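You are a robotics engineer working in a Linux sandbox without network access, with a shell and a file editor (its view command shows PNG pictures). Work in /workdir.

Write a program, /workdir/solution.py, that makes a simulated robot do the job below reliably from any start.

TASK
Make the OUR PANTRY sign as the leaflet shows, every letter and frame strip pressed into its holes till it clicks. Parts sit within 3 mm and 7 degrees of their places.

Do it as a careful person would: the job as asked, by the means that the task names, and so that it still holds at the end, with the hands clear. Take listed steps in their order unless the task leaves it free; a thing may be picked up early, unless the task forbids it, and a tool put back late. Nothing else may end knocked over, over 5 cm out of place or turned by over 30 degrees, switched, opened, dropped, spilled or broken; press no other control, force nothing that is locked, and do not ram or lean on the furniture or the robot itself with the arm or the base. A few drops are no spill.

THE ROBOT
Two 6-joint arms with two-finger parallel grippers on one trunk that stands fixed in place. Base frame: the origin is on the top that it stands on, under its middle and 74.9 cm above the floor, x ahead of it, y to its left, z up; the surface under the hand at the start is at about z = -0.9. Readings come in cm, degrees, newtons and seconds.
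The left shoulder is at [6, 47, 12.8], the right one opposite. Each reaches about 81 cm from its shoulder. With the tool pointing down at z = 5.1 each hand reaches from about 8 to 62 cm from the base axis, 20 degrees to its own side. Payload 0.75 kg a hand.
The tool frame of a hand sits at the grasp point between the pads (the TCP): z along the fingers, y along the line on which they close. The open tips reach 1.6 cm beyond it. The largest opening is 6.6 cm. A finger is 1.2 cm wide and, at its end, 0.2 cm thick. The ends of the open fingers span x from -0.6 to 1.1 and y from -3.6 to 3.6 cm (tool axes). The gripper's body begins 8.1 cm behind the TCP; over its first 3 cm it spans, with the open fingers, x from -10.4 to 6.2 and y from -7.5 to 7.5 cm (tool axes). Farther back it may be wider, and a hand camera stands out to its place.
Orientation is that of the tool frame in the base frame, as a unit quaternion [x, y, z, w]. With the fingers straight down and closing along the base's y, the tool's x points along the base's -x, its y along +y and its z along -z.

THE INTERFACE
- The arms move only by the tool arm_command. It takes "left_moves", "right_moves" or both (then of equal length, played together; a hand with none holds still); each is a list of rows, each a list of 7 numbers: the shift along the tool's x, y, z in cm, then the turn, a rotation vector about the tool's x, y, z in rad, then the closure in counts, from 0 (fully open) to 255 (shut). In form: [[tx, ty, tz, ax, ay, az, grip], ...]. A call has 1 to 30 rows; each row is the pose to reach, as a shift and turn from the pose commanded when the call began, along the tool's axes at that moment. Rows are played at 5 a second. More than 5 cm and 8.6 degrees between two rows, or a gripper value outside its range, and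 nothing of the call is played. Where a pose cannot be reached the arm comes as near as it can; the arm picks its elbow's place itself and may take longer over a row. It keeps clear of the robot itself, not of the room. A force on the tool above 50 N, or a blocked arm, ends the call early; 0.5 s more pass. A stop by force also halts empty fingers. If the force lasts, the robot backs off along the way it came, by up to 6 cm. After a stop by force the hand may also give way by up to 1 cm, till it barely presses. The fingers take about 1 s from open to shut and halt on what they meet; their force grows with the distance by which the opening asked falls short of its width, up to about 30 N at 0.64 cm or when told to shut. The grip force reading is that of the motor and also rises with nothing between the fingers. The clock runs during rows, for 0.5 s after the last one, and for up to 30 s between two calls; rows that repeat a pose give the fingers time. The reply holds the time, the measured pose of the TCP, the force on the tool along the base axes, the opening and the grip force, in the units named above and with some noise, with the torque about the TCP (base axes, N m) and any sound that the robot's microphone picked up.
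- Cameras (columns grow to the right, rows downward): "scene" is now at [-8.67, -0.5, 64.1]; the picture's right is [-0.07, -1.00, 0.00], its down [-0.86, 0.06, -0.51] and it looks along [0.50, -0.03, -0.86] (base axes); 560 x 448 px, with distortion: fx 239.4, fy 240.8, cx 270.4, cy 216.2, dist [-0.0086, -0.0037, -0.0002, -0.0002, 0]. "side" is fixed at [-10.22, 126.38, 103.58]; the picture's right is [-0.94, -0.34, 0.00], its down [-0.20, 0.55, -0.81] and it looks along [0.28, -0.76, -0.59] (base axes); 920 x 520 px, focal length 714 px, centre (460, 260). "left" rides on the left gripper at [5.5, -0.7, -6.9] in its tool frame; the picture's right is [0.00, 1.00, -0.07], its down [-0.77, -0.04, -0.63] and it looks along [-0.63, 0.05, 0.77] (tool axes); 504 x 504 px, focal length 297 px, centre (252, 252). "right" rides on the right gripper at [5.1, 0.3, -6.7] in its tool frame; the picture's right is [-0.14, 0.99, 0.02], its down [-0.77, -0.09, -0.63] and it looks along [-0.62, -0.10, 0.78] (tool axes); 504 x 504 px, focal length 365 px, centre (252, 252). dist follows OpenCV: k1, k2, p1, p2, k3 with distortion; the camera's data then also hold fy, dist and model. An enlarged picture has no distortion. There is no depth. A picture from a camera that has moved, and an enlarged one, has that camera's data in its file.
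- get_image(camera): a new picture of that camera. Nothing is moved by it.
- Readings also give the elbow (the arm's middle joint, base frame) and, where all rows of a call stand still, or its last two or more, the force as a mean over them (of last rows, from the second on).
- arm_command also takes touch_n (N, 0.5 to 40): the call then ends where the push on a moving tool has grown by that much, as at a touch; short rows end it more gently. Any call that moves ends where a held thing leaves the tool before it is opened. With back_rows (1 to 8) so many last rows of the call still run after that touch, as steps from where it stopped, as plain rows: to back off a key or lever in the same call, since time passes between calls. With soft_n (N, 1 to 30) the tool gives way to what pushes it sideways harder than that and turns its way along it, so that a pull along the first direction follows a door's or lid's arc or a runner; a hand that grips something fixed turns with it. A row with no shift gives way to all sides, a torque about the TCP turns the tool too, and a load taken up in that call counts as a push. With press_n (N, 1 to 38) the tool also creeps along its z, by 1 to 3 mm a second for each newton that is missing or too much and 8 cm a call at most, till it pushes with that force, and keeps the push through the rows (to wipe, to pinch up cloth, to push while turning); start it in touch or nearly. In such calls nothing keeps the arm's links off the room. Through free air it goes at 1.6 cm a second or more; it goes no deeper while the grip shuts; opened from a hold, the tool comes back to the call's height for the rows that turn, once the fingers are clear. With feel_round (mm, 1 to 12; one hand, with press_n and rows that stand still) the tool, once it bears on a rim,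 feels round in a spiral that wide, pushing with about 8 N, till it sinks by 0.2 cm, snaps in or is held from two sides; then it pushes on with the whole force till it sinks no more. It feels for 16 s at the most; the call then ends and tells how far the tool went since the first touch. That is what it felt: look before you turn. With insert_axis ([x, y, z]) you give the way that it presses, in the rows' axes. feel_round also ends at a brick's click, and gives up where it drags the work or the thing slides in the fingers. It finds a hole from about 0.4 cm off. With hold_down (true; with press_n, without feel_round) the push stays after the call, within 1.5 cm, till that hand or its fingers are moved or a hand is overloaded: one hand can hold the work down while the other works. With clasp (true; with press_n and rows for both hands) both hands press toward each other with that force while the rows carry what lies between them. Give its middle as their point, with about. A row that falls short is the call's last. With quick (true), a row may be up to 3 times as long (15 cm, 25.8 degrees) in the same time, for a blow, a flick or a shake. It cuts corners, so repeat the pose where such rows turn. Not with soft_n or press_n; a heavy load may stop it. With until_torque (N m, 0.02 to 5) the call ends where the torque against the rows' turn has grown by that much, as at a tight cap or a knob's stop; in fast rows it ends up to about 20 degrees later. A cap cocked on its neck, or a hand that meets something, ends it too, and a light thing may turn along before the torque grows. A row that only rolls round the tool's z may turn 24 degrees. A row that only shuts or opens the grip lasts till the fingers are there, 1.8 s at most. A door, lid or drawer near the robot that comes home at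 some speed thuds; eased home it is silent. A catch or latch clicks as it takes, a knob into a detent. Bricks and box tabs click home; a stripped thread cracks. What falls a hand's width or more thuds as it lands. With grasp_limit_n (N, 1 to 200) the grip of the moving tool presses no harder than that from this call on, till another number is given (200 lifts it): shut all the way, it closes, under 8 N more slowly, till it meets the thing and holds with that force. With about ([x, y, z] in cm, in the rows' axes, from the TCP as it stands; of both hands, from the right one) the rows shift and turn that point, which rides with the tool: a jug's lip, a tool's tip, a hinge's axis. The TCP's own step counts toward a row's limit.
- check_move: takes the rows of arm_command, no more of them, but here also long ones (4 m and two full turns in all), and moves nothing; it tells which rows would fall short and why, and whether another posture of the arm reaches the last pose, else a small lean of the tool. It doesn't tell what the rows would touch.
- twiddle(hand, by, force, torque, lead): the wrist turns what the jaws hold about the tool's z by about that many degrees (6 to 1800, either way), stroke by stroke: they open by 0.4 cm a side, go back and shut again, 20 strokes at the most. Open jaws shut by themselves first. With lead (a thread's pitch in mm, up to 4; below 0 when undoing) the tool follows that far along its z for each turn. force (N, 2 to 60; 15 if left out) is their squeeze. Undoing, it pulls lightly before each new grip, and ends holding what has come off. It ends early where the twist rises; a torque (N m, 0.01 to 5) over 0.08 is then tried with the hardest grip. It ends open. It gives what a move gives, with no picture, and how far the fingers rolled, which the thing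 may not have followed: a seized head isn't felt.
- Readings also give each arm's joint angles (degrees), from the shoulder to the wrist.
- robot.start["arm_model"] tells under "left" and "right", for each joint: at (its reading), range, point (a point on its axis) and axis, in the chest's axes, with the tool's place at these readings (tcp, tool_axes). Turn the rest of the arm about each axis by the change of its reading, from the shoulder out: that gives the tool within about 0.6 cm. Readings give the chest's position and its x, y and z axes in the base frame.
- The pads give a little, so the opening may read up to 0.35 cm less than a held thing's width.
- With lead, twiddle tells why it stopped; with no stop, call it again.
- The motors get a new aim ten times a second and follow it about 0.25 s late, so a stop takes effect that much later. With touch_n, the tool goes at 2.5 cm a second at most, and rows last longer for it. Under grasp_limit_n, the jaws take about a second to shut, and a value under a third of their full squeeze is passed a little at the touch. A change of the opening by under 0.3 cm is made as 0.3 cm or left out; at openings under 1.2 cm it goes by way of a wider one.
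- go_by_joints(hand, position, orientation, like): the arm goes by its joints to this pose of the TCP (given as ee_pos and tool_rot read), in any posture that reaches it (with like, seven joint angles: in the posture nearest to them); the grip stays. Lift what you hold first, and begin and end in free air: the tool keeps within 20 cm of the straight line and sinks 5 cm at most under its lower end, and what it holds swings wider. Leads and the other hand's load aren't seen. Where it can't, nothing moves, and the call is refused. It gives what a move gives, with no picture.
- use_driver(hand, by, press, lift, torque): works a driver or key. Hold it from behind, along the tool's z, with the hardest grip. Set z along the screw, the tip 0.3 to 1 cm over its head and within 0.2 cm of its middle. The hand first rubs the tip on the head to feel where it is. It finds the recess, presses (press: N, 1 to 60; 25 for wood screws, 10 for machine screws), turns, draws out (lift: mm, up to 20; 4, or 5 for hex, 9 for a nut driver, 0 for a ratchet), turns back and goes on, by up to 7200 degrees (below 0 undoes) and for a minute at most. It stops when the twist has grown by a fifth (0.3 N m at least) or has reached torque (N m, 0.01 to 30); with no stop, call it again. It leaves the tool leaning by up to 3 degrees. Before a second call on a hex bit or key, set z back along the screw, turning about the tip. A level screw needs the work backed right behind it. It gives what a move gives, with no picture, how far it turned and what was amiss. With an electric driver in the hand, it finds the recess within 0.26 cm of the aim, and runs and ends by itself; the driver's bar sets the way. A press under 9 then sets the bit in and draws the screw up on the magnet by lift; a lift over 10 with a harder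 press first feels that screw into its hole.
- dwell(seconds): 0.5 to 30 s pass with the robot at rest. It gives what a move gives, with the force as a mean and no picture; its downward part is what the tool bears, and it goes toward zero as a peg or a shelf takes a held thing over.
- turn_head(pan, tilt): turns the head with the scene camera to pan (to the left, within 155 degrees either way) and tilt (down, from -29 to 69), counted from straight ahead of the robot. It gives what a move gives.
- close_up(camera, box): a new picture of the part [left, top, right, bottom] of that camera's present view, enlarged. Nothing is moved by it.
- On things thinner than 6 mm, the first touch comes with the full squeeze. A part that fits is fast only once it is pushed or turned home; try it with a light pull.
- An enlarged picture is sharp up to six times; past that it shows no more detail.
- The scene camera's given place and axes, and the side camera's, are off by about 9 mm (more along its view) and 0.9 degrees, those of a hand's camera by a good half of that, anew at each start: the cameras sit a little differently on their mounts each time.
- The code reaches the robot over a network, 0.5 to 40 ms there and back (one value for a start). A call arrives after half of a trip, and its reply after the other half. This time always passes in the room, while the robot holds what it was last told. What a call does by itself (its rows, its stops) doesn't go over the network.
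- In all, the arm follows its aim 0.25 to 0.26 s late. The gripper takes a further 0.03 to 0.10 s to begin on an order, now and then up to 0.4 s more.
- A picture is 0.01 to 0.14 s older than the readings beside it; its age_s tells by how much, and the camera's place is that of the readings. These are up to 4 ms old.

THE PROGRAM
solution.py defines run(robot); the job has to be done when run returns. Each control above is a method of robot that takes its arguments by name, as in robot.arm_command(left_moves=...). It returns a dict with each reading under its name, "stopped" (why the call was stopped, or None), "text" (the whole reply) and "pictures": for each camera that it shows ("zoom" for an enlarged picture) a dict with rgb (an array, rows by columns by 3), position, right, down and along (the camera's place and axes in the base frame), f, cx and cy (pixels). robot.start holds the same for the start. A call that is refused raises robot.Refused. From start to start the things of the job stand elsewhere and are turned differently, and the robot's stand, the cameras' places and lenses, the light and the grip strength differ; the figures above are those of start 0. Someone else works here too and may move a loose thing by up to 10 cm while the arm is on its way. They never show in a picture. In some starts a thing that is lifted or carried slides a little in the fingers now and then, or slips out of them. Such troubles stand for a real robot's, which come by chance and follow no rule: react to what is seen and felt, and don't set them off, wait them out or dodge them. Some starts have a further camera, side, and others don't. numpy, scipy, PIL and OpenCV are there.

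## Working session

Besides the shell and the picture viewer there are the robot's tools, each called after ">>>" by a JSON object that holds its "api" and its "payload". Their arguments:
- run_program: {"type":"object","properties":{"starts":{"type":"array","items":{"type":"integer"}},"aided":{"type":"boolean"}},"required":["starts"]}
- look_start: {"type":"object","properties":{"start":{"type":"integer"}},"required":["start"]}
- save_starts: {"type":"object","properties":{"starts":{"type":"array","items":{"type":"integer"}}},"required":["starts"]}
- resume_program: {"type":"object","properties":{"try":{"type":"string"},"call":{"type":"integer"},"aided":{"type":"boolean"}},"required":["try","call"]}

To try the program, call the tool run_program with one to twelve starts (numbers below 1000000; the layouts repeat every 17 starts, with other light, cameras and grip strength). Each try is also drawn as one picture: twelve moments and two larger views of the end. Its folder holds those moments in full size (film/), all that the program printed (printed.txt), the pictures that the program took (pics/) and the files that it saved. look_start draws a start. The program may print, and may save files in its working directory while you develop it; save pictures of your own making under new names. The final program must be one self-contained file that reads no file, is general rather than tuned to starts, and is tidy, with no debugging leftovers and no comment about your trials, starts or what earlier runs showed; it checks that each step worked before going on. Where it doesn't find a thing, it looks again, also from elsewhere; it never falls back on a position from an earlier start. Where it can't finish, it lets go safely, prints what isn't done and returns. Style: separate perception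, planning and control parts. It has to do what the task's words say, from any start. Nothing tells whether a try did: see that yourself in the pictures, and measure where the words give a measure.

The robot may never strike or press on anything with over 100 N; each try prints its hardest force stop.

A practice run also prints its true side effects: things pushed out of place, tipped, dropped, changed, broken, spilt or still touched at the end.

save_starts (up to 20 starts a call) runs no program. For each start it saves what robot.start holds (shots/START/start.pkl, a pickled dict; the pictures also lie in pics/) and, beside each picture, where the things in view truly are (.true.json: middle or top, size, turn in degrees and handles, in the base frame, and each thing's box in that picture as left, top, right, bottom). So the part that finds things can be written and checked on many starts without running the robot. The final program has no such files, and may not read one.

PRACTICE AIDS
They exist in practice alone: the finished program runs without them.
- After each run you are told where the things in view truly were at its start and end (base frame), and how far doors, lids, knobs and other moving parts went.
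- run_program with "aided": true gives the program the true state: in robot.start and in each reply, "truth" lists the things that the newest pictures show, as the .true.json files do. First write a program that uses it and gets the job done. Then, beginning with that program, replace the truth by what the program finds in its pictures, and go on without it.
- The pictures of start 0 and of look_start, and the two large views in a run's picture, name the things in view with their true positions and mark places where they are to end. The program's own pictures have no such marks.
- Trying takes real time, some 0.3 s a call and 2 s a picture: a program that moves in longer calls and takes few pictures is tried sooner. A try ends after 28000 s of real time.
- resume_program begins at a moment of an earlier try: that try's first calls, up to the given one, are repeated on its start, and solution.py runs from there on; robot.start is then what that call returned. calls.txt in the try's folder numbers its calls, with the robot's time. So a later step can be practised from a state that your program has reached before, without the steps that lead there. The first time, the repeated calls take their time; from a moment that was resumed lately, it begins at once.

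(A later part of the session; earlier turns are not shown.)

View /workdir/runs/009_start3/film.png

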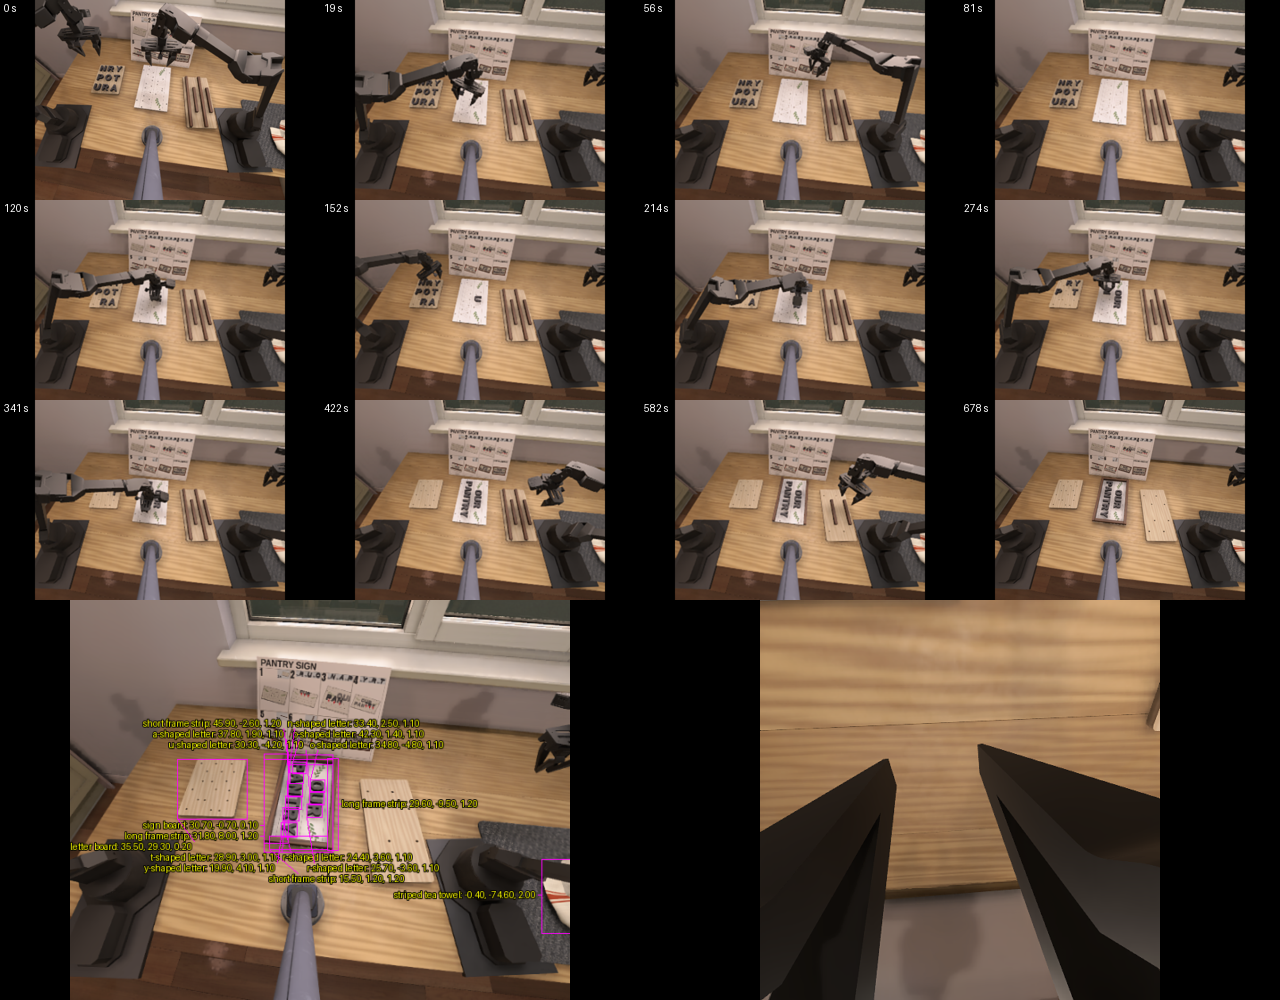

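```bash
cd /workdir; awk -F'[][]' '($2>=53&&$2<=93)||($2>=130&&$2<=150)||($2>=314&&$2<=346)||($2>=367&&$2<=386)||($2>=434&&$2<=460)' runs/009_start3/log.txt | grep 'home\|down\|press'| cut -c1-120
```

```text
[55]    home 0.25 [-0.06 -0.03  0.29 -0.06 -0.03  0.28]
[65]    home 0.25 [-0.01 -0.05  0.28 -0.   -0.06  0.29]
[66]    down 0.7 [ 0.01 -0.07  0.68  0.01 -0.08  0.69] [-0.1 -0.8  2.8]
[67]    down 0.45 [ 0.01 -0.06  0.66  0.02 -0.07  0.67] [0.2 1.  2.9]
[68]    down 0.2 [ 0.06 -0.05  0.62  0.07 -0.06  0.64] [-0.9  2.2 13.2]
[71]    home 0.25 [-0.03 -0.08  0.36 -0.03 -0.09  0.37]
[72]    home 0.15 [-0.16  0.07  0.09 -0.16  0.07  0.09]
[73]    home 0.1 [-0.01 -0.17  0.01 -0.01 -0.17  0.02]
[74]    home 0.05 [-0.   -0.1   0.13 -0.   -0.1   0.14]
[75]    home 0 [-0.02  0.08 -0.05 -0.02  0.08 -0.05]
[76]    down 0.7 [-0.02  0.07  0.69 -0.02  0.07  0.69] [-3.   4.5  1.4]
[77]    down 0.45 [ 0.04 -0.08  0.65  0.05 -0.09  0.66] [ 0.7 -0.3  9.6]
[78]    down 0.2 [ 0.04 -0.08  0.65  0.05 -0.09  0.66] [-0.6  2.8  8.3]
[85]    home 0.25 [-0.07  0.    0.15 -0.07 -0.    0.14]
[86]    down 0.7 [-0.03  0.01  0.52 -0.03  0.01  0.51] [-2.6  5.5 -0.1]
[87]    down 0.45 [-0.02  0.01  0.63 -0.01  0.    0.63] [-2.2  5.  -1. ]
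[88]    down 0.2 [ 0.05 -0.05  0.17  0.06 -0.06  0.18] [-0.8 -1.8  1.5]
[89]    down -0.1 [ 0.04 -0.07  0.14  0.03 -0.06  0.14] [-3.1  4.3  3.6]
[90]    press 7.0 [-0.02  0.04 -0.12] [-1.85  3.36 10.05]
[132]    home 0.25 [ 0.    0.09 -0.03 -0.    0.09 -0.01]
[133]    home 0.15 [ 0.    0.09 -0.03 -0.    0.09 -0.01]
[134]    home 0.1 [ 0.01  0.1  -0.03  0.    0.1  -0.01]
[135]    home 0.05 [ 0.05  0.04 -0.11  0.05  0.04 -0.1 ]
[136]    down 0.7 [-0.03  0.04  0.56 -0.03  0.04  0.56] [ 2.5 -6.7  0.2]
[137]    down 0.45 [ 0.12 -0.35  0.8   0.13 -0.35  0.74] [-1.   3.3  1.5]
[138]    down 0.2 [ 0.01 -0.17  0.75  0.04 -0.16  0.72] [ 0.7 -2.1  8.4]
[141]    home 0.25 [-0.04  0.17  0.01 -0.05  0.17  0.02]
[142]    home 0.15 [ 0.07 -0.02  0.23  0.06 -0.02  0.24]
[143]    down 0.7 [-0.02  0.04  0.35 -0.02  0.04  0.35] [ 2.3 -3.9  1.6]
[144]    down 0.45 [ 0.   -0.03  0.51  0.01 -0.03  0.51] [ 1.5 -5.5 -0.5]
[145]    down 0.2 [ 0.02 -0.01  0.08  0.03 -0.01  0.05] [ 2.  -7.2  6.4]
[146]    down -0.1 [ 0.04 -0.03  0.11  0.04 -0.03  0.08] [-3.8  8.3  0.3]
[147]    press 7.0 [-0.03  0.06 -0.13] [ 0.33 -1.97 12.79]
[316]    home 0.25 [-0.06 -0.09  0.14 -0.05 -0.02  0.12]
[317]    home 0.15 [-0.15  0.    0.08 -0.15  0.03  0.15]
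[318]    home 0.1 [-0.11  0.1   0.13 -0.11  0.09  0.17]
[319]    home 0.05 [-0.01  0.07  0.16 -0.02  0.    0.12]
[320]    down 0.7 [-0.06  0.03  0.87 -0.07 -0.02  0.83] [0.9 1.  1.5]
[321]    down 0.45 [-0.07 -0.02  0.61 -0.08 -0.1   0.6 ] [-1.8 -3.   5.1]
[322]    down 0.2 [ 0.02  0.06  0.64  0.01 -0.01  0.57] [0.  0.2 9. ]
[323]    down -0.1 [0.04 0.12 0.61 0.03 0.06 0.57] [-2.3 -2.3 14.3]
[326]    home 0.25 [0.02 0.05 0.36 0.03 0.08 0.32]
[327]    down 0.7 [ 0.01 -0.01  0.79  0.02  0.02  0.79] [0.6 0.6 1.1]
[328]    down 0.45 [0.01 0.01 0.61 0.02 0.04 0.62] [0.1 0.7 3.3]
[329]    down 0.2 [0.03 0.04 0.6  0.04 0.07 0.6 ] [-0.5 -1.4  9.9]
[330]    down -0.1 [ 0.18 -0.04  0.01  0.18 -0.01 -0.04] [1.6 0.6 2. ]
[331]    press 7.0 [ 0.02  0.03 -0.07] [0.36 0.95 9.87]
[332]    press 14.0 [ 0.03  0.01 -0.15] [-0.14 -0.24 12.21]
[340]    home 0.25 [ 0.03 -0.08  0.27  0.03 -0.08  0.26]
[369]    home 0.25 [-0.02 -0.12 -0.14 -0.02 -0.1  -0.07]
[370]    home 0.15 [0.04 0.04 0.41 0.04 0.11 0.44]
[371]    home 0.1 [0.04 0.02 0.1  0.05 0.12 0.13]
[372]    home 0.05 [ 0.04 -0.04  0.25  0.04 -0.02  0.26]
[373]    down 0.7 [-0.01  0.02  0.72 -0.01 -0.03  0.72] [0.  0.6 1.4]
[374]    down 0.45 [ 0.    0.05  0.67 -0.01 -0.01  0.69] [0.5 3.1 0.9]
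[375]    down 0.2 [ 0.01  0.13  0.67 -0.   -0.    0.69] [0.5 1.5 1.4]
[378]    home 0.25 [-0.02 -0.02  0.08 -0.02 -0.03  0.06]
[379]    down 0.7 [ 0.01 -0.03  0.72  0.01 -0.03  0.7 ] [-1.2 -1.2  2.1]
[380]    down 0.45 [-0.    0.03  0.72 -0.01 -0.    0.73] [-2.  -8.9 -1.4]
[381]    down 0.2 [-0.01 -0.01  0.39 -0.01  0.03  0.39] [-1.4 -0.5  4.9]
[382]    down -0.1 [ 0.02 -0.04  0.27  0.04  0.07  0.23] [-2.  -0.5  5.3]
[383]    press 7.0 [-0.01 -0.05 -0.1 ] [-1.12  2.02 12.9 ]
[436]    home 0.25 [ 0.01 -0.    0.34  0.03 -0.01  0.38  0.03 -0.01  0.38  0.01 -0.    0.34  0.    0.    0.34  0.03 -0. 
[442]    down 0.7 [-0.03  0.04  0.65  0.    0.04  0.61] [1.1 6.2 3.2]
[443]    down 0.45 [-0.02  0.16  0.66  0.05  0.15  0.63] [-1.5 -8.6  2. ]
[444]    down 0.2 [0.02 0.13 0.63 0.09 0.12 0.55] [ 0.6 -0.4 14. ]
[445]    down -0.1 [0.02 0.13 0.64 0.09 0.12 0.56] [-0.1 -3.3 14.3]
[448]    home 0.25 [-0.07 -0.03  0.06 -0.04 -0.04  0.13 -0.04 -0.03  0.13 -0.07 -0.03  0.06 -0.07 -0.02  0.06 -0.04 -0.0
[454]    down 0.7 [0.03 0.   0.67 0.01 0.01 0.64] [1.2 2.3 3.2]
[455]    down 0.45 [0.13 0.01 0.38 0.1  0.01 0.42] [-1.7 -6.1  0.9]
[456]    down 0.2 [0.1  0.05 0.32 0.08 0.05 0.3 ] [ 2.6  7.7 -1.7]
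[457]    down -0.1 [ 0.12  0.05  0.02  0.1   0.05 -0.01] [1.2 2.3 7.7]
[458]    press 7.0 [ 0.    0.02 -0.06] [-0.51  0.15 12.  ]
```

>>> {"api": "run_program", "payload": {"starts": [0,2,6,8,7,16], "aided": true}}

```text
start 0: the program ran to its end; ended at 1144 s after 773 calls; force stops 0; side effects: none; picture: runs/010_start0/film.png
truly, at the start (base frame, cm): sign board middle [36.4, -2.7, -0.3], turned 178.0 degrees; o-shaped letter middle [38.0, 27.7, 0.7], turned 95.0 degrees; u-shaped letter middle [30.1, 32.4, 0.7], turned -85.0 degrees; r-shaped letter middle [45.4, 28.3, 0.7], turned -85.0 degrees; p-shaped letter middle [37.5, 33.1, 0.7], turned -84.0 degrees; a-shaped letter middle [31.0, 21.7, 0.7], turned -85.0 degrees; n-shaped letter middle [45.0, 33.7, 0.7], turned 95.0 degrees; t-shaped letter middle [38.0, 20.2, 0.7], turned -4.0 degrees; r-shaped letter middle [30.6, 27.1, 0.7], turned -85.0 degrees; y-shaped letter middle [45.9, 23.0, 0.7], turned -85.0 degrees; long frame strip middle [34.8, -28.8, 0.9], turned 179.0 degrees; long frame strip middle [34.7, -36.8, 0.9], turned 179.0 degrees; short frame strip middle [34.7, -32.8, 0.9], turned 89.0 degrees; short frame strip middle [34.6, -40.9, 0.9], turned -90.0 degrees; letter board middle [38.0, 27.7, -0.2], turned -85.0 degrees; frame board middle [34.7, -34.8, -0.2], turned -91.0 degrees
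truly, at the end (base frame, cm): sign board middle [36.4, -2.6, -0.3], turned 178.0 degrees; o-shaped letter middle [40.9, -6.2, 0.7], turned -2.0 degrees; u-shaped letter middle [36.3, -6.1, 0.7], turned 178.0 degrees; r-shaped letter middle [29.7, 1.1, 0.7], turned 178.0 degrees; p-shaped letter middle [47.7, 0.6, 0.7], turned 179.0 degrees; a-shaped letter middle [43.2, 0.7, 0.7], turned 178.0 degrees; n-shaped letter middle [38.7, 0.8, 0.7], turned 178.0 degrees; t-shaped letter middle [34.2, 1.0, 0.7], turned 179.0 degrees; r-shaped letter middle [31.7, -5.9, 0.7], turned 178.0 degrees; y-shaped letter middle [25.3, 1.2, 0.7], turned 179.0 degrees; long frame strip middle [36.7, 6.2, 0.8], turned 178.0 degrees; long frame strip middle [36.1, -11.4, 0.8], turned 178.0 degrees; short frame strip middle [51.6, -3.1, 1.0], turned -1.0 degrees; short frame strip middle [34.6, -41.0, 0.9], turned -91.0 degrees; striped tea towel middle [12.4, -81.7, 1.6], its own corners [[23.2, -88.9, 0.7], [12.5, -76.1, -0.2], [16.4, -75.8, 0.8], [3.8, -92.6, -0.2]], 29% lying open; frame board middle [34.7, -35.0, -0.2], turned -91.0 degrees

start 2: the program ran to its end; ended at 977 s after 668 calls; force stops 0; side effects: none; picture: runs/010_start2/film.png
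truly, at the start (base frame, cm): sign board middle [35.2, -7.0, 0.5], turned -82.0 degrees; o-shaped letter middle [33.1, 26.2, 1.5], turned 100.0 degrees; u-shaped letter middle [24.8, 30.2, 1.5], turned -80.0 degrees; r-shaped letter middle [40.5, 27.5, 1.5], turned -80.0 degrees; p-shaped letter middle [32.1, 31.5, 1.5], turned -80.0 degrees; a-shaped letter middle [26.7, 19.6, 1.5], turned -80.0 degrees; n-shaped letter middle [39.5, 32.9, 1.5], turned 100.0 degrees; t-shaped letter middle [34.1, 20.9, 1.5], turned -80.0 degrees; r-shaped letter middle [25.7, 24.8, 1.5], turned -80.0 degrees; y-shaped letter middle [41.5, 22.3, 1.5], turned -80.0 degrees; long frame strip middle [38.4, -29.5, 1.7], turned -174.0 degrees; long frame strip middle [39.2, -37.6, 1.7], turned -174.0 degrees; short frame strip middle [38.8, -33.6, 1.7], turned 96.0 degrees; short frame strip middle [39.6, -41.6, 1.7], turned 96.0 degrees; letter board middle [33.1, 26.2, 0.6], turned -80.0 degrees; pantry sign leaflet middle [59.8, 5.3, 13.2], turned -82.0 degrees
truly, at the end (base frame, cm): sign board middle [35.2, -6.9, 0.5], turned -81.0 degrees; o-shaped letter middle [37.9, -1.8, 1.4], turned 100.0 degrees; u-shaped letter middle [38.6, -6.4, 1.4], turned -81.0 degrees; r-shaped letter middle [32.8, -14.2, 1.4], turned -80.0 degrees; p-shaped letter middle [29.9, 3.6, 1.4], turned -81.0 degrees; a-shaped letter middle [30.6, -0.8, 1.4], turned -80.0 degrees; n-shaped letter middle [31.3, -5.3, 1.4], turned 99.0 degrees; t-shaped letter middle [32.1, -9.7, 1.4], turned -81.0 degrees; r-shaped letter middle [39.4, -11.0, 1.4], turned -80.0 degrees; y-shaped letter middle [33.5, -18.7, 1.4], turned -80.0 degrees; long frame strip middle [26.4, -8.4, 1.6], turned -81.0 degrees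; long frame strip middle [43.9, -5.5, 1.6], turned 99.0 degrees; short frame strip middle [38.9, -33.5, 1.7], turned 96.0 degrees; short frame strip middle [32.7, 8.2, 1.8], turned 99.0 degrees; striped tea towel middle [23.3, -85.2, 2.3], its own corners [[35.0, -90.8, 1.5], [22.7, -79.6, 0.6], [26.5, -78.8, 1.6], [16.3, -97.1, 0.6]], 29% lying open; frame board middle [39.1, -35.4, 0.6], turned -84.0 degrees

start 6: the program ran to its end; ended at 366 s after 251 calls; force stops 0; side effects: none; picture: runs/010_start6/film.png
truly, at the start (base frame, cm): sign board middle [37.3, -3.0, 0.0], turned -84.0 degrees; o-shaped letter middle [34.0, 24.7, 1.0], turned 100.0 degrees; u-shaped letter middle [25.7, 28.5, 1.0], turned -79.0 degrees; r-shaped letter middle [41.3, 26.1, 1.0], turned -79.0 degrees; p-shaped letter middle [33.0, 30.0, 1.0], turned -79.0 degrees; a-shaped letter middle [27.8, 18.1, 1.0], turned -79.0 degrees; n-shaped letter middle [40.2, 31.4, 1.0], turned 101.0 degrees; t-shaped letter middle [35.1, 19.6, 1.0], turned -79.0 degrees; r-shaped letter middle [26.8, 23.3, 1.0], turned -79.0 degrees; y-shaped letter middle [42.3, 21.0, 1.0], turned -79.0 degrees; long frame strip middle [29.1, -27.1, 1.1], turned -176.0 degrees; long frame strip middle [34.5, -39.0, 1.2], turned 168.0 degrees; short frame strip middle [35.4, -35.1, 1.2], turned 78.0 degrees; short frame strip middle [33.7, -42.9, 1.2], turned 78.0 degrees; letter board middle [34.0, 24.7, 0.0], turned -79.0 degrees; pantry sign leaflet middle [59.9, 1.2, 12.6], turned -91.0 degrees
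truly, at the end (base frame, cm): sign board middle [37.3, -3.0, 0.0], turned -84.0 degrees; o-shaped letter middle [40.2, 1.9, 0.9], turned 96.0 degrees; u-shaped letter middle [40.8, -2.6, 0.9], turned -84.0 degrees; r-shaped letter middle [41.2, 26.2, 1.0], turned -79.0 degrees; p-shaped letter middle [32.6, 7.7, 0.9], turned -83.0 degrees; a-shaped letter middle [33.1, 3.3, 0.9], turned -84.0 degrees; n-shaped letter middle [33.6, -1.2, 0.9], turned 96.0 degrees; t-shaped letter middle [35.0, 19.6, 1.0], turned -79.0 degrees; r-shaped letter middle [41.3, -7.1, 0.9], turned -84.0 degrees; y-shaped letter middle [42.3, 21.0, 1.0], turned -79.0 degrees; long frame strip middle [29.1, -27.1, 1.1], turned -176.0 degrees; long frame strip middle [34.5, -39.0, 1.2], turned 168.0 degrees; short frame strip middle [35.4, -35.1, 1.2], turned 78.0 degrees; short frame strip middle [33.7, -42.9, 1.2], turned 78.0 degrees; frame board middle [35.0, -37.0, 0.0], turned -102.0 degrees; striped tea towel middle [11.1, -84.2, 1.8], its own corners [[22.1, -91.2, 1.0], [11.1, -78.6, 0.1], [15.0, -78.2, 1.1], [2.8, -95.3, 0.1]], 29% lying open

start 8: the program ran to its end; ended at 1057 s after 693 calls; force stops 0; side effects: none; picture: runs/010_start8/film.png
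truly, at the start (base frame, cm): sign board middle [27.0, 0.8, 0.0], turned -85.0 degrees; o-shaped letter middle [32.2, 30.2, 1.0], turned 92.0 degrees; u-shaped letter middle [24.2, 35.5, 1.0], turned -88.0 degrees; r-shaped letter middle [39.9, 30.4, 1.0], turned -88.0 degrees; p-shaped letter middle [31.9, 35.8, 1.0], turned -89.0 degrees; a-shaped letter middle [24.6, 24.4, 1.0], turned -88.0 degrees; n-shaped letter middle [39.7, 36.0, 1.0], turned 92.0 degrees; t-shaped letter middle [32.3, 24.7, 1.0], turned -88.0 degrees; r-shaped letter middle [24.4, 29.9, 1.0], turned -88.0 degrees; y-shaped letter middle [40.0, 24.9, 1.0], turned -88.0 degrees; long frame strip middle [33.5, -25.9, 1.2], turned -162.0 degrees; long frame strip middle [36.1, -33.8, 1.2], turned -162.0 degrees; short frame strip middle [34.6, -19.1, 0.1], turned 94.0 degrees; short frame strip middle [37.4, -37.8, 1.2], turned 108.0 degrees; letter board middle [32.1, 30.2, 0.0], turned -88.0 degrees; pantry sign leaflet middle [59.6, 9.0, 12.6], turned -83.0 degrees
truly, at the end (base frame, cm): sign board middle [27.0, 0.9, 0.0], turned -85.0 degrees; o-shaped letter middle [30.1, 6.0, 0.9], turned 95.0 degrees; u-shaped letter middle [30.6, 1.2, 0.9], turned -85.0 degrees; r-shaped letter middle [31.0, -3.5, 0.9], turned -85.0 degrees; p-shaped letter middle [22.3, 12.2, 0.9], turned -84.0 degrees; a-shaped letter middle [22.7, 7.5, 0.9], turned -85.0 degrees; n-shaped letter middle [23.1, 2.9, 0.9], turned 95.0 degrees; t-shaped letter middle [23.6, -1.8, 0.9], turned -84.0 degrees; r-shaped letter middle [24.0, -6.4, 0.9], turned -85.0 degrees; y-shaped letter middle [24.5, -11.0, 0.9], turned -84.0 degrees; long frame strip middle [17.9, 0.0, 1.1], turned -85.0 degrees; long frame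 strip middle [36.0, 1.8, 1.1], turned -85.0 degrees; short frame strip middle [25.5, 16.7, 1.1], turned -85.0 degrees; short frame strip middle [28.5, -14.9, 1.1], turned 95.0 degrees; striped tea towel middle [12.1, -78.5, 1.8], its own corners [[23.3, -85.2, 0.9], [12.0, -73.0, 0.0], [15.9, -72.5, 1.0], [4.1, -89.8, 0.0]], 29% lying open; frame board middle [35.4, -31.9, 0.0], turned -72.0 degrees

start 7: the program ran to its end; ended at 289 s after 153 calls; force stops 0; side effects: none; picture: runs/010_start7/film.png
truly, at the start (base frame, cm): sign board middle [31.3, -15.8, 0.5], turned -177.0 degrees; o-shaped letter middle [35.1, 20.0, 1.6], turned 98.0 degrees; u-shaped letter middle [26.5, 24.6, 1.6], turned -82.0 degrees; r-shaped letter middle [43.0, 21.0, 1.6], turned -83.0 degrees; p-shaped letter middle [34.3, 25.7, 1.6], turned -83.0 degrees; a-shaped letter middle [28.0, 13.3, 1.6], turned -82.0 degrees; n-shaped letter middle [42.2, 26.7, 1.6], turned 98.0 degrees; t-shaped letter middle [35.9, 14.3, 1.6], turned -82.0 degrees; r-shaped letter middle [27.2, 18.9, 1.6], turned -83.0 degrees; y-shaped letter middle [43.7, 15.4, 1.6], turned -82.0 degrees; long frame strip middle [37.1, -35.2, 1.8], turned -169.0 degrees; long frame strip middle [38.7, -43.6, 1.8], turned -169.0 degrees; short frame strip middle [37.9, -39.4, 1.8], turned 101.0 degrees; short frame strip middle [39.5, -47.8, 1.8], turned 101.0 degrees; letter board middle [35.1, 20.0, 0.6], turned -82.0 degrees; pantry sign leaflet middle [61.2, -6.4, 13.1], turned -91.0 degrees
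truly, at the end (base frame, cm): sign board middle [31.4, -15.8, 0.5], turned -177.0 degrees; o-shaped letter middle [35.1, 20.0, 1.6], turned 98.0 degrees; u-shaped letter middle [31.6, -19.5, 1.5], turned -177.0 degrees; r-shaped letter middle [43.0, 21.0, 1.6], turned -82.0 degrees; p-shaped letter middle [34.3, 25.6, 1.6], turned -82.0 degrees; a-shaped letter middle [28.0, 13.2, 1.6], turned -82.0 degrees; n-shaped letter middle [42.2, 26.6, 1.6], turned 98.0 degrees; t-shaped letter middle [35.9, 14.3, 1.6], turned -82.0 degrees; r-shaped letter middle [26.7, -19.7, 1.5], turned -177.0 degrees; y-shaped letter middle [43.8, 15.4, 1.6], turned -82.0 degrees; long frame strip middle [37.1, -35.2, 1.8], turned -169.0 degrees; long frame strip middle [38.7, -43.6, 1.8], turned -169.0 degrees; short frame strip middle [37.9, -39.4, 1.8], turned 101.0 degrees; short frame strip middle [39.5, -47.8, 1.8], turned 101.0 degrees; frame board middle [38.3, -41.5, 0.6], turned -79.0 degrees; striped tea towel middle [10.4, -87.9, 2.3], its own corners [[21.4, -95.0, 1.5], [10.5, -82.4, 0.5], [14.4, -82.0, 1.6], [2.0, -99.0, 0.6]], 29% lying open

start 16: the program ran to its end; ended at 522 s after 256 calls; force stops 0; side effects: none; picture: runs/010_start16/film.png
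truly, at the start (base frame, cm): sign board middle [36.3, -8.0, 0.0], turned 2.0 degrees; o-shaped letter middle [37.4, 26.6, 1.1], turned 99.0 degrees; u-shaped letter middle [28.1, 31.2, 1.1], turned -81.0 degrees; r-shaped letter middle [45.6, 27.9, 1.1], turned -81.0 degrees; p-shaped letter middle [36.4, 32.6, 1.1], turned -81.0 degrees; a-shaped letter middle [30.1, 19.3, 1.1], turned -81.0 degrees; n-shaped letter middle [44.7, 34.0, 1.1], turned 99.0 degrees; t-shaped letter middle [38.4, 20.7, 1.1], turned -81.0 degrees; r-shaped letter middle [29.1, 25.2, 1.1], turned -81.0 degrees; y-shaped letter middle [44.0, 15.3, 0.3], turned -89.0 degrees; long frame strip middle [41.7, -27.8, 1.3], turned -178.0 degrees; long frame strip middle [42.0, -36.9, 1.3], turned -178.0 degrees; short frame strip middle [41.8, -32.4, 1.3], turned 92.0 degrees; short frame strip middle [42.1, -41.4, 1.3], turned 92.0 degrees; letter board middle [37.4, 26.6, 0.0], turned -81.0 degrees; pantry sign leaflet middle [65.4, -1.8, 12.5], turned -88.0 degrees
truly, at the end (base frame, cm): sign board middle [36.3, -7.9, 0.0], turned 2.0 degrees; o-shaped letter middle [31.0, -4.2, 1.0], turned -177.0 degrees; u-shaped letter middle [36.1, -3.9, 1.0], turned 3.0 degrees; r-shaped letter middle [45.6, 28.0, 1.1], turned -81.0 degrees; p-shaped letter middle [23.8, -12.3, 1.0], turned 2.0 degrees; a-shaped letter middle [28.8, -12.1, 1.0], turned 2.0 degrees; n-shaped letter middle [33.9, -11.9, 1.0], turned 2.0 degrees; t-shaped letter middle [38.4, 20.7, 1.1], turned -81.0 degrees; r-shaped letter middle [41.3, -3.8, 1.0], turned 2.0 degrees; y-shaped letter middle [44.0, 15.3, 0.3], turned -89.0 degrees; long frame strip middle [41.7, -27.8, 1.3], turned -178.0 degrees; long frame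 strip middle [42.0, -36.9, 1.3], turned -178.0 degrees; short frame strip middle [41.8, -32.4, 1.3], turned 92.0 degrees; short frame strip middle [42.1, -41.4, 1.3], turned 92.0 degrees; striped tea towel middle [16.8, -82.4, 1.7], its own corners [[28.1, -89.0, 0.9], [16.6, -76.8, 0.0], [20.5, -76.2, 1.0], [8.9, -93.7, 0.0]], 29% lying open; frame board middle [41.9, -34.6, 0.0], turned -88.0 degrees
```

```bash
cd /workdir; for d in runs/010_*; do echo "== $d"; grep 'Setback\|CAL\|Traceback\|Error\|complete\|Not done\|stock\|leaflet\|REFUSED' $d/log.txt | cut -c1-260; grep '!!' $d/log.txt | grep -v "heard: snap'\] None" | cut -c1-260; done
```

```text
== runs/010_start0
[7] leaflet 0.7777777777777778 [55.96 -0.14 -0.55] -2.2337256035549853
[27] Setback: the left camera saw too little of the sign
[34] leaflet 0.7777777777777778 [55.96 -0.14 -0.55] -2.242638032617542
[74] CAL [36.88 -2.75  0.35] 178.90891480534086 32.109390967541025 1.5139902934152618 [6, 9]
[75] leaflet 0.7777777777777778 [56.87 -0.16 -0.89] -2.8226065384039307
[78] stock l[ 35.6 -36.9]0.99 l[ 35.6 -28.9]0.96 s[ 35.5 -40.9]1.00 s[ 35.6 -32.9]1.00 Y[46.1 23.2]0.99 U[30.2 32.4]0.97 T[38.2 20.3]0.94 N[45.1 33.9]0.90 P[37.6 33.1]0.89 A[31.2 21.6]0.86 O[38.2 27.8]0.85 R[30.7 27. ]0.79
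[420] Setback: no R is in sight
[427] stock l[ 35.6 -36.9]0.99 l[ 35.6 -28.9]0.97 s[ 35.5 -40.9]1.00 s[ 35.6 -32.9]1.00 Y[46.  23.2]0.99 T[38.1 20.3]0.94 R[46.  28.8]0.84
[652] Setback: the short strip does not click
[658] Setback: the sign is not in sight
[663] stock s[ 35.5 -41. ]1.00
[704] Setback: the sign is not in sight
[711] Setback: the sign is not in sight
[737] Setback: the short strip does not get to its place
[763] Setback: the short strip does not get to its place
[773] Not done: short strip, short strip
== runs/010_start16
[7] leaflet 1.0 [56.31 -3.17 -0.68] 2.3029939260676047
[46] CAL [36.04 -7.97  0.57] 2.060208298196089 36.12769900436808 1.2765803365330626 [9, 9]
[47] leaflet 0.5970149253731343 [55.67 -2.17 -0.82] 2.146003136355505
[50] stock l[ 41.4 -27.9]1.00 l[ 41.7 -36.9]1.00 s[ 41.8 -41.4]1.00 s[ 41.6 -32.4]1.00 U[28.  31.3]0.97 N[44.6 34.1]0.97 A[29.9 19.3]0.93 T[38.2 20.8]0.92 O[37.3 26.7]0.89 P[36.2 32.6]0.88 R[28.9 25.3]0.86 R[40.7 16.2]0.64
[78] Setback: the R is not where it was
[83] stock l[ 41.4 -27.9]1.00 l[ 41.7 -36.9]1.00 s[ 41.8 -41.4]1.00 s[ 41.6 -32.4]1.00 N[44.6 34.1]0.97 A[29.9 19.3]0.93 T[38.2 20.8]0.91 O[37.3 26.7]0.89 P[36.2 32.6]0.88 R[28.9 25.3]0.85
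[211] Setback: no R is in sight
[222] stock l[ 41.4 -27.9]1.00 l[ 41.7 -36.9]1.00 s[ 41.8 -41.4]1.00 s[ 41.6 -32.4]1.00 T[38.2 20.8]0.91 Y[42.8 16.4]0.56 R[24.9 20.3]0.69
[222] Setback: no hand can bring a R to its place
[227] stock l[ 41.4 -27.9]1.00 l[ 41.7 -36.9]1.00 s[ 41.8 -41.4]1.00 s[ 41.6 -32.4]1.00 T[38.2 20.8]0.92 R[45.1 29.1]0.58 Y[42.8 16.4]0.56
[227] Setback: no hand can bring a R to its place
[235] stock l[ 41.4 -27.9]1.00 l[ 41.7 -36.9]1.00 s[ 41.8 -41.4]1.00 s[ 41.6 -32.4]1.00 T[38.2 20.8]0.91 R[24.9 20.2]0.75
[235] Setback: no hand can bring a R to its place
[245] stock l[ 41.4 -27.9]1.00 l[ 41.7 -36.9]1.00 s[ 41.8 -41.4]1.00 s[ 41.6 -32.4]1.00 T[38.2 20.8]0.91 Y[42.9 16.4]0.57 R[24.9 20.4]0.69
[245] Setback: no hand can bring a R to its place
[255] stock l[ 41.4 -27.9]1.00 l[ 41.7 -36.9]1.00 s[ 41.8 -41.4]1.00 s[ 41.6 -32.4]1.00 T[38.2 20.8]0.92 Y[42.8 16.4]0.56 R[24.9 20.4]0.69
[255] Setback: no hand can bring a R to its place
[256] Not done: R, T, Y, long strip, long strip, short strip, short strip
== runs/010_start2
[7] leaflet 1.0 [50.12  4.23 -0.54] 9.110390633203595
[46] CAL [35.03 -6.82  1.13] -81.64301341642594 32.31911982229236 0.7830099113815815 [9, 9]
[47] leaflet 0.6111111111111112 [50.21  5.77 -0.12] 8.779664912344114
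[50] stock l[ 39.2 -37.5]1.00 l[ 38.3 -29.4]1.00 s[ 39.6 -41.5]1.00 s[ 38.7 -33.5]1.00 N[39.2 33.2]0.98 U[24.4 30.3]0.98 Y[41.1 22.5]0.97 T[33.7 21.2]0.94 O[32.8 26.4]0.94 P[31.7 31.7]0.89 R[25.3 25. ]0.87 A[26.3 19.7]0.86 R[40.1 27.8]0.85
[460] Setback: the short strip does not click
[467] stock s[ 38.7 -33.5]1.00 s[ 25.3 -11.5]0.81
[481] Setback: the short strip is not where it was
[486] stock s[ 38.7 -33.5]1.00 s[ 26.7 -19.7]0.71
[562] Setback: a pose is out of reach of the right hand
[656] Setback: the pegs of the short strip do not find their holes
[656] Setback: a pose is out of reach of the right hand
[656] Setback: a pose is out of reach of the right hand
[668] Not done: short strip, short strip
== runs/010_start6
[7] leaflet 0.6111111111111112 [49.82  3.88 -0.51] -0.898334211204488
[47] CAL [37.14 -2.97  0.59] -83.9123591584856 31.849946161492216 0.7503427217255646 [8, 8]
[48] leaflet 0.5333333333333333 [50.51  3.5  -0.65] -0.8356012130648252
[51] stock l[ 34.2 -39. ]1.00 s[ 33.3 -42.9]1.00 s[ 35.1 -35.2]1.00 N[40.3 31.5]0.98 U[25.7 28.6]0.98 Y[42.3 21. ]0.97 A[27.7 18.1]0.96 O[34.  24.7]0.96 T[35.  19.6]0.94 P[32.9 29.9]0.89 R[26.7 23.3]0.86 R[41.3 26.1]0.85
[236] Setback: a pose is out of reach of the left hand
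[237] Setback: a pose is out of reach of the left hand
[238] Setback: a pose is out of reach of the left hand
[239] Setback: a pose is out of reach of the left hand
[240] Setback: a pose is out of reach of the left hand
[241] Setback: a pose is out of reach of the left hand
[251] Not done: R, T, Y, long strip, long strip, short strip, short strip
== runs/010_start7
[7] leaflet 0.7777777777777778 [52.23 -7.6  -0.63] -0.659525306757464
[26] Setback: the left camera saw too little of the sign
[33] leaflet 0.7777777777777778 [52.22 -7.6  -0.63] -0.6554914047751553
[72] CAL [ 30.86 -15.83   0.97] -176.96683794209963 34.28788008476512 1.5072421801628524 [6, 9]
[73] leaflet 0.7777777777777778 [51.44 -6.04 -0.35] -0.5581945968774102
[76] stock l[ 36.7 -35.2]0.99 l[ 38.4 -43.7]0.98 s[ 39.2 -47.9]1.00 s[ 37.6 -39.5]1.00 U[26.  24.8]0.98 Y[43.3 15.6]0.97 A[27.5 13.4]0.95 N[41.9 26.9]0.93 T[35.4 14.5]0.90 P[33.8 25.8]0.89 O[34.7 20.2]0.88 R[26.7 19.1]0.85
[132] Setback: no hand can bring a O to its place
[140] stock l[ 36.7 -35.2]0.99 l[ 38.4 -43.7]0.98 s[ 39.2 -47.9]1.00 s[ 37.6 -39.5]1.00 Y[43.4 15.5]0.97 A[27.6 13.3]0.96 N[41.9 26.9]0.93 T[35.4 14.5]0.91 P[33.8 25.7]0.89 O[34.8 20.2]0.88
[140] Setback: no hand can bring a O to its place
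[144] stock l[ 36.7 -35.2]0.99 l[ 38.4 -43.7]0.98 s[ 39.2 -47.9]1.00 s[ 37.6 -39.5]1.00 Y[43.4 15.5]0.97 A[27.5 13.3]0.96 N[41.8 26.9]0.93 T[35.4 14.5]0.91 P[33.8 25.7]0.89 O[34.8 20.2]0.88
[144] Setback: no hand can bring a O to its place
[147] stock l[ 36.7 -35.2]0.99 l[ 38.4 -43.7]0.98 s[ 39.2 -47.9]1.00 s[ 37.6 -39.5]1.00 Y[43.4 15.5]0.97 A[27.6 13.3]0.96 N[41.9 26.9]0.93 T[35.4 14.5]0.91 P[33.8 25.7]0.89 O[34.8 20.2]0.89
[147] Setback: no hand can bring a O to its place
[150] stock l[ 38.4 -43.7]0.99 l[ 36.7 -35.2]0.99 s[ 39.2 -47.9]1.00 s[ 37.6 -39.5]1.00 Y[43.4 15.5]0.97 A[27.6 13.3]0.96 N[41.9 26.9]0.93 T[35.4 14.5]0.91 P[33.8 25.7]0.89 O[34.8 20.2]0.87
[150] Setback: no hand can bring a O to its place
[153] stock l[ 38.4 -43.7]0.99 l[ 36.7 -35.2]0.99 s[ 39.2 -47.9]1.00 s[ 37.6 -39.5]1.00 Y[43.4 15.5]0.97 A[27.6 13.3]0.96 N[41.9 26.9]0.94 T[35.4 14.5]0.91 P[33.8 25.7]0.89 O[34.8 20.2]0.87
[153] Setback: no hand can bring a O to its place
[153] Not done: O, A, N, P, R, T, Y, long strip, long strip, short strip, short strip
== runs/010_start8
[7] leaflet 0.9444444444444444 [50.64  8.23 -0.58] 7.827582492105135
[48] CAL [26.59  0.91  0.66] -84.32735597213572 33.31070532992015 0.8265665289321716 [9, 8]
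[49] leaflet 0.524390243902439 [49.08 14.26 -0.63] 7.704877359813232
[52] stock l[ 33.2 -25.7]1.00 l[ 35.9 -33.6]1.00 s[ 37.2 -37.6]1.00 s[ 33.2 -18.9]0.82 Y[39.4 25.1]1.00 O[31.6 30.4]0.97 U[23.6 35.7]0.96 T[31.6 24.9]0.94 P[31.2 35.9]0.89 N[39.1 36.3]0.87 A[23.9 24.5]0.85 R[39.2 30.7]0.83 R[23.7 30.1]0.82
[386] Setback: the long strip does not click
[393] stock l[ 33.3 -25.8]1.00 l[35.8  1.9]0.93 s[ 37.2 -37.6]1.00 s[ 33.2 -18.9]0.83
[497] Setback: the long strip does not click
[504] stock l[ 33.3 -25.8]1.00 l[35.6  1.8]1.00 s[ 37.2 -37.6]1.00 s[ 33.2 -18.9]0.82
[693] The sign is complete.
```

```bash
cd /workdir; cat > dev/lg.sh <<'E'
#!/bin/bash
# lg.sh run_folder from to [pattern]
awk -F'[][]' -v a=$2 -v b=$3 '($2+0>=a&&$2+0<=b)' /workdir/runs/$1/log.txt | grep -- "${4:-.}" | sed 's/np.float[0-9]*//g; s/  */ /g' | cut -c1-${W:-130}
E
chmod +x dev/lg.sh; dev/lg.sh 010_start8 330 390 'press\|down\|Setb\|grasp\|route'; echo; dev/lg.sh 010_start8 505 693 'press\|snap\|route\|===\|offered\|grasp\|pegs\|sides'
```

```text
[330] press 7.0 [-0.02 0.02 -0.13] [ 1.57 1.68 10.38]
[331] press 14.0 [-0. 0.03 -0.14] [ 1.85 2.8 11.27]
[332] press 21.0 [-0. 0.03 -0.14] [ 0.9 2.19 13.41]
[333] press 28.0 [-0.02 0.03 -0.15] [ 2.16 3.74 18.75]
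[334] press 33.379504950367675 [-0.02 -0.01 -0.15] [ 1.01 2.65 24.03]
[335] press 36.379504950367675 [-0.03 0.01 -0.15] [ 0.46 1.41 26.42]
[336] press 39.379504950367675 [-0.03 0. -0.15] [ 1.76 3.01 27.86]
[344] press 7.0 [-0. -0. -0.02] [-2.01 -3.06 12.47]
[345] press 14.0 [-0.01 -0. -0.02] [ 1.3 2.61 16.7 ]
[346] press 21.0 [-0.05 -0.02 -0.03] [ 2.34 3.44 22.68]
[347] press 28.0 [-0.04 -0.01 -0.04] [-3.09 -4.04 21.83]
[348] press 35.0 [-0.02 -0.01 -0.03] [-0.36 0.36 26.31]
[349] press 42.0 [-0.04 -0.03 -0.03] [-0.63 0.29 29.89]
[350] press 49.0 [-0.04 -0.04 -0.04] [ 0.22 0.89 33.97]
[351] press 54.00881552098265 [-0.11 -0.04 -0.04] [-1.52 -0.6 37.78]
[352] press 57.10115305308356 [-0.06 -0.06 -0.04] [ 1.81 3.29 39.11]
[353] press 60.10115305308356 [-0.04 -0.06 -0.04] [ 0.91 1.94 40.58]
[354] press 63.10115305308356 [-0.04 -0.07 -0.05] [ 2.43 4.35 45.73]
[361] press 7.0 [-0.01 -0.01 -0.01] [ 0.28 -0.37 13.41]
[362] press 14.0 [-0.04 -0.01 -0.01] [-2.46 -2.22 12.75]
[363] press 21.0 [-0.03 -0. -0.04] [-0.68 -1.31 17.42]
[364] press 28.0 [-0.05 -0.01 -0.02] [ 0. 0.22 22.72]
[365] press 35.0 [-0.02 -0.01 -0.04] [ 1.22 1.8 26.11]
[366] press 42.0 [-0.02 -0. -0.05] [ 2.8 3.55 36.07]
[367] press 45.82386592258959 [-0.02 -0.02 -0.07] [ 2.47 2.9 39.02]
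[368] press 48.82386592258959 [-0.03 -0.01 -0.07] [ 0.78 0.87 40.73]
[369] press 51.82386592258959 [-0.03 -0.01 -0.07] [ 0.37 0.39 41.74]
[370] press 54.82386592258959 [-0.02 -0.02 -0.07] [ 1.9 2.02 42.86]
[377] press 7.0 [-0.02 -0.02 -0.02] [-2.02 -3.49 13.1 ]
[378] press 14.0 [-0.01 -0.02 -0.02] [-3.18 -3.98 15.81]
[379] press 21.0 [-0.06 -0.02 -0.02] [-0.89 -0.7 18.67]
[380] press 28.0 [-0.07 -0.03 -0.04] [-1. -1.02 27.46]
[381] press 35.0 [-0.07 -0.03 -0.04] [-0.07 0.34 29.08]
[382] press 42.0 [-0.07 -0.03 -0.04] [-0.55 0.57 32.75]
[383] press 47.620211387200385 [-0.12 -0.06 -0.06] [-1.31 -0.32 33.57]
[384] press 52.82167424850881 [-0.07 -0.05 -0.08] [ 1.99 3.78 43.53]
[386] Setback: the long strip does not click

[509] pegs [((1.0), (0.0)), ((0.09), (0.05)), ((-1.0), (0.03)), ((-0.09), (0.04))]
[509] sides long strip 0.88 [ 33.2 -25.76 -0.17] [-0. -0.09 1. ]
[515] pegs [((1.0), (0.0)), ((-0.01), (0.08)), ((-1.0), (0.05)), ((0.01), (0.2))]
[515] sides long strip 0.89 [35.67 1.92 -0.4 ] [-0. -1. 0.]
[515] route hand over left 10.8 1.784502071245722 [-0.26 0.97 -0. ]
[525] grasp [ 0.01 -0.07 0.02] [-0.05 -0.05 0.01] 0.6 -0.10450207124572208 [-0.63 0.45 -0.38]
[532] offered 0.88 [-0.28 -0.13 -0.09 2.21 -0.19 0.1 ]
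[539] grasp [-0.05 0.11 -0.03] [-0.02 0.08 -0. ] 0.8 -0.08622406332953059 [ 0.71 3.29 -0.54]
[555] press 7.0 [-0.09 -0. -0.38] [-0.42 0.76 6.37]
[563] press 7.0 [ 0.01 0.01 -0. ] [-0.41 -1. 11.14]
[564] press 14.0 [-0. -0. -0.04] [ 0.15 -0.42 16.12]
[565] press 21.0 [-0. -0. -0.04] [-0.43 -0.3 19.26]
[566] !! ['heard: snap'] None
[566] press 28.0 [-0.03 -0.04 -0.14] [-1.55 -2.66 21.72]
[568] ===== ('long strip', 0, -9.2, 0) 855.3
[568] route insert right 1.2 1.5862240633295306 [ 0. 0. -1.]
[576] grasp [0.05 0.02 0.04] [-0.01 0.06 -0.04] 0.6 -0.11622406332953061 [-0.51 -0.4 3.2 ]
[588] press 7.0 [-0.02 -0. -0.23] [-0.07 2.72 11.42]
[589] press 14.0 [-0.02 -0.03 -0.22] [-1.08 -3.62 4.93]
[590] press 21.0 [-0.01 -0.04 -0.25] [-0.39 1.03 14.22]
[598] press 7.0 [ 0. 0.03 -0. ] [-0.8 -2.01 11.61]
[599] press 14.0 [-0. 0.03 -0.01] [-0.04 0.17 17.81]
[600] !! ['heard: snap'] None
[600] press 21.0 [-0.03 -0.02 -0.11] [ 0.1 2.1 22.55]
[602] ===== ('short strip', -16, 0, 90) 900.0
[608] pegs [((1.0), (0.0)), ((0.07), (0.07)), ((-1.0), (0.05)), ((-0.07), (0.03))]
[608] sides short strip 0.88 [ 37.2 -37.58 -0.14] [-0.01 -0.07 1. ]
[614] pegs [((1.0), (0.0)), ((-0.02), (0.61)), ((-1.0), (0.06)), ((0.02), (0.13))]
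[614] sides short strip 0.77 [ 34.36 -19.35 -1.72] [-0. 1. 0.01]
[614] route hand over right 9.9 1.784502071245722 [-0.26 -0.97 0. ]
[622] grasp [-0.02 0.03 0.07] [0.01 0.02 0.05] 0.6 -0.10450207124572208 [2.1 1.74 1.37]
[629] offered 0.78 [-0.01 0.16 0.07 -3.69 -0.12 -0.16]
[635] grasp [ 0. -0.1 -0.07] [ 0.02 -0.1 -0.07] 0.8 -0.08622406332953059 [-0.61 3.15 0.73]
[655] press 7.0 [ 0.03 0.01 -0.05] [ 1.44 -0.97 11.27]
[656] press 14.0 [ 0.04 0.01 -0.07] [ 1.63 0.1 13.49]
[657] press 21.0 [ 0.04 0.01 -0.09] [ 0.04 0.86 18.78]
[658] press 26.60013829888971 [ 0.04 0. -0.1 ] [-0.45 0.87 21.79]
[659] !! ['heard: snap'] None
[659] press 30.694136510883254 [ 0.05 0.01 -0.19] [-0.45 1.43 23.04]
[662] ===== ('short strip', 16, 0, 90) 1013.8
[662] route insert right 0.2 1.5862240633295306 [ 0. 0. -1.]
[671] grasp [0.06 0.02 0.04] [0.02 0.04 0.01] 0.6 -0.11622406332953061 [0.73 0.65 3.02]
[687] !! ['heard: snap'] None
[687] press 7.0 [ 0.05 -0.01 -0.14] [ 0.22 0.17 11.52]
```

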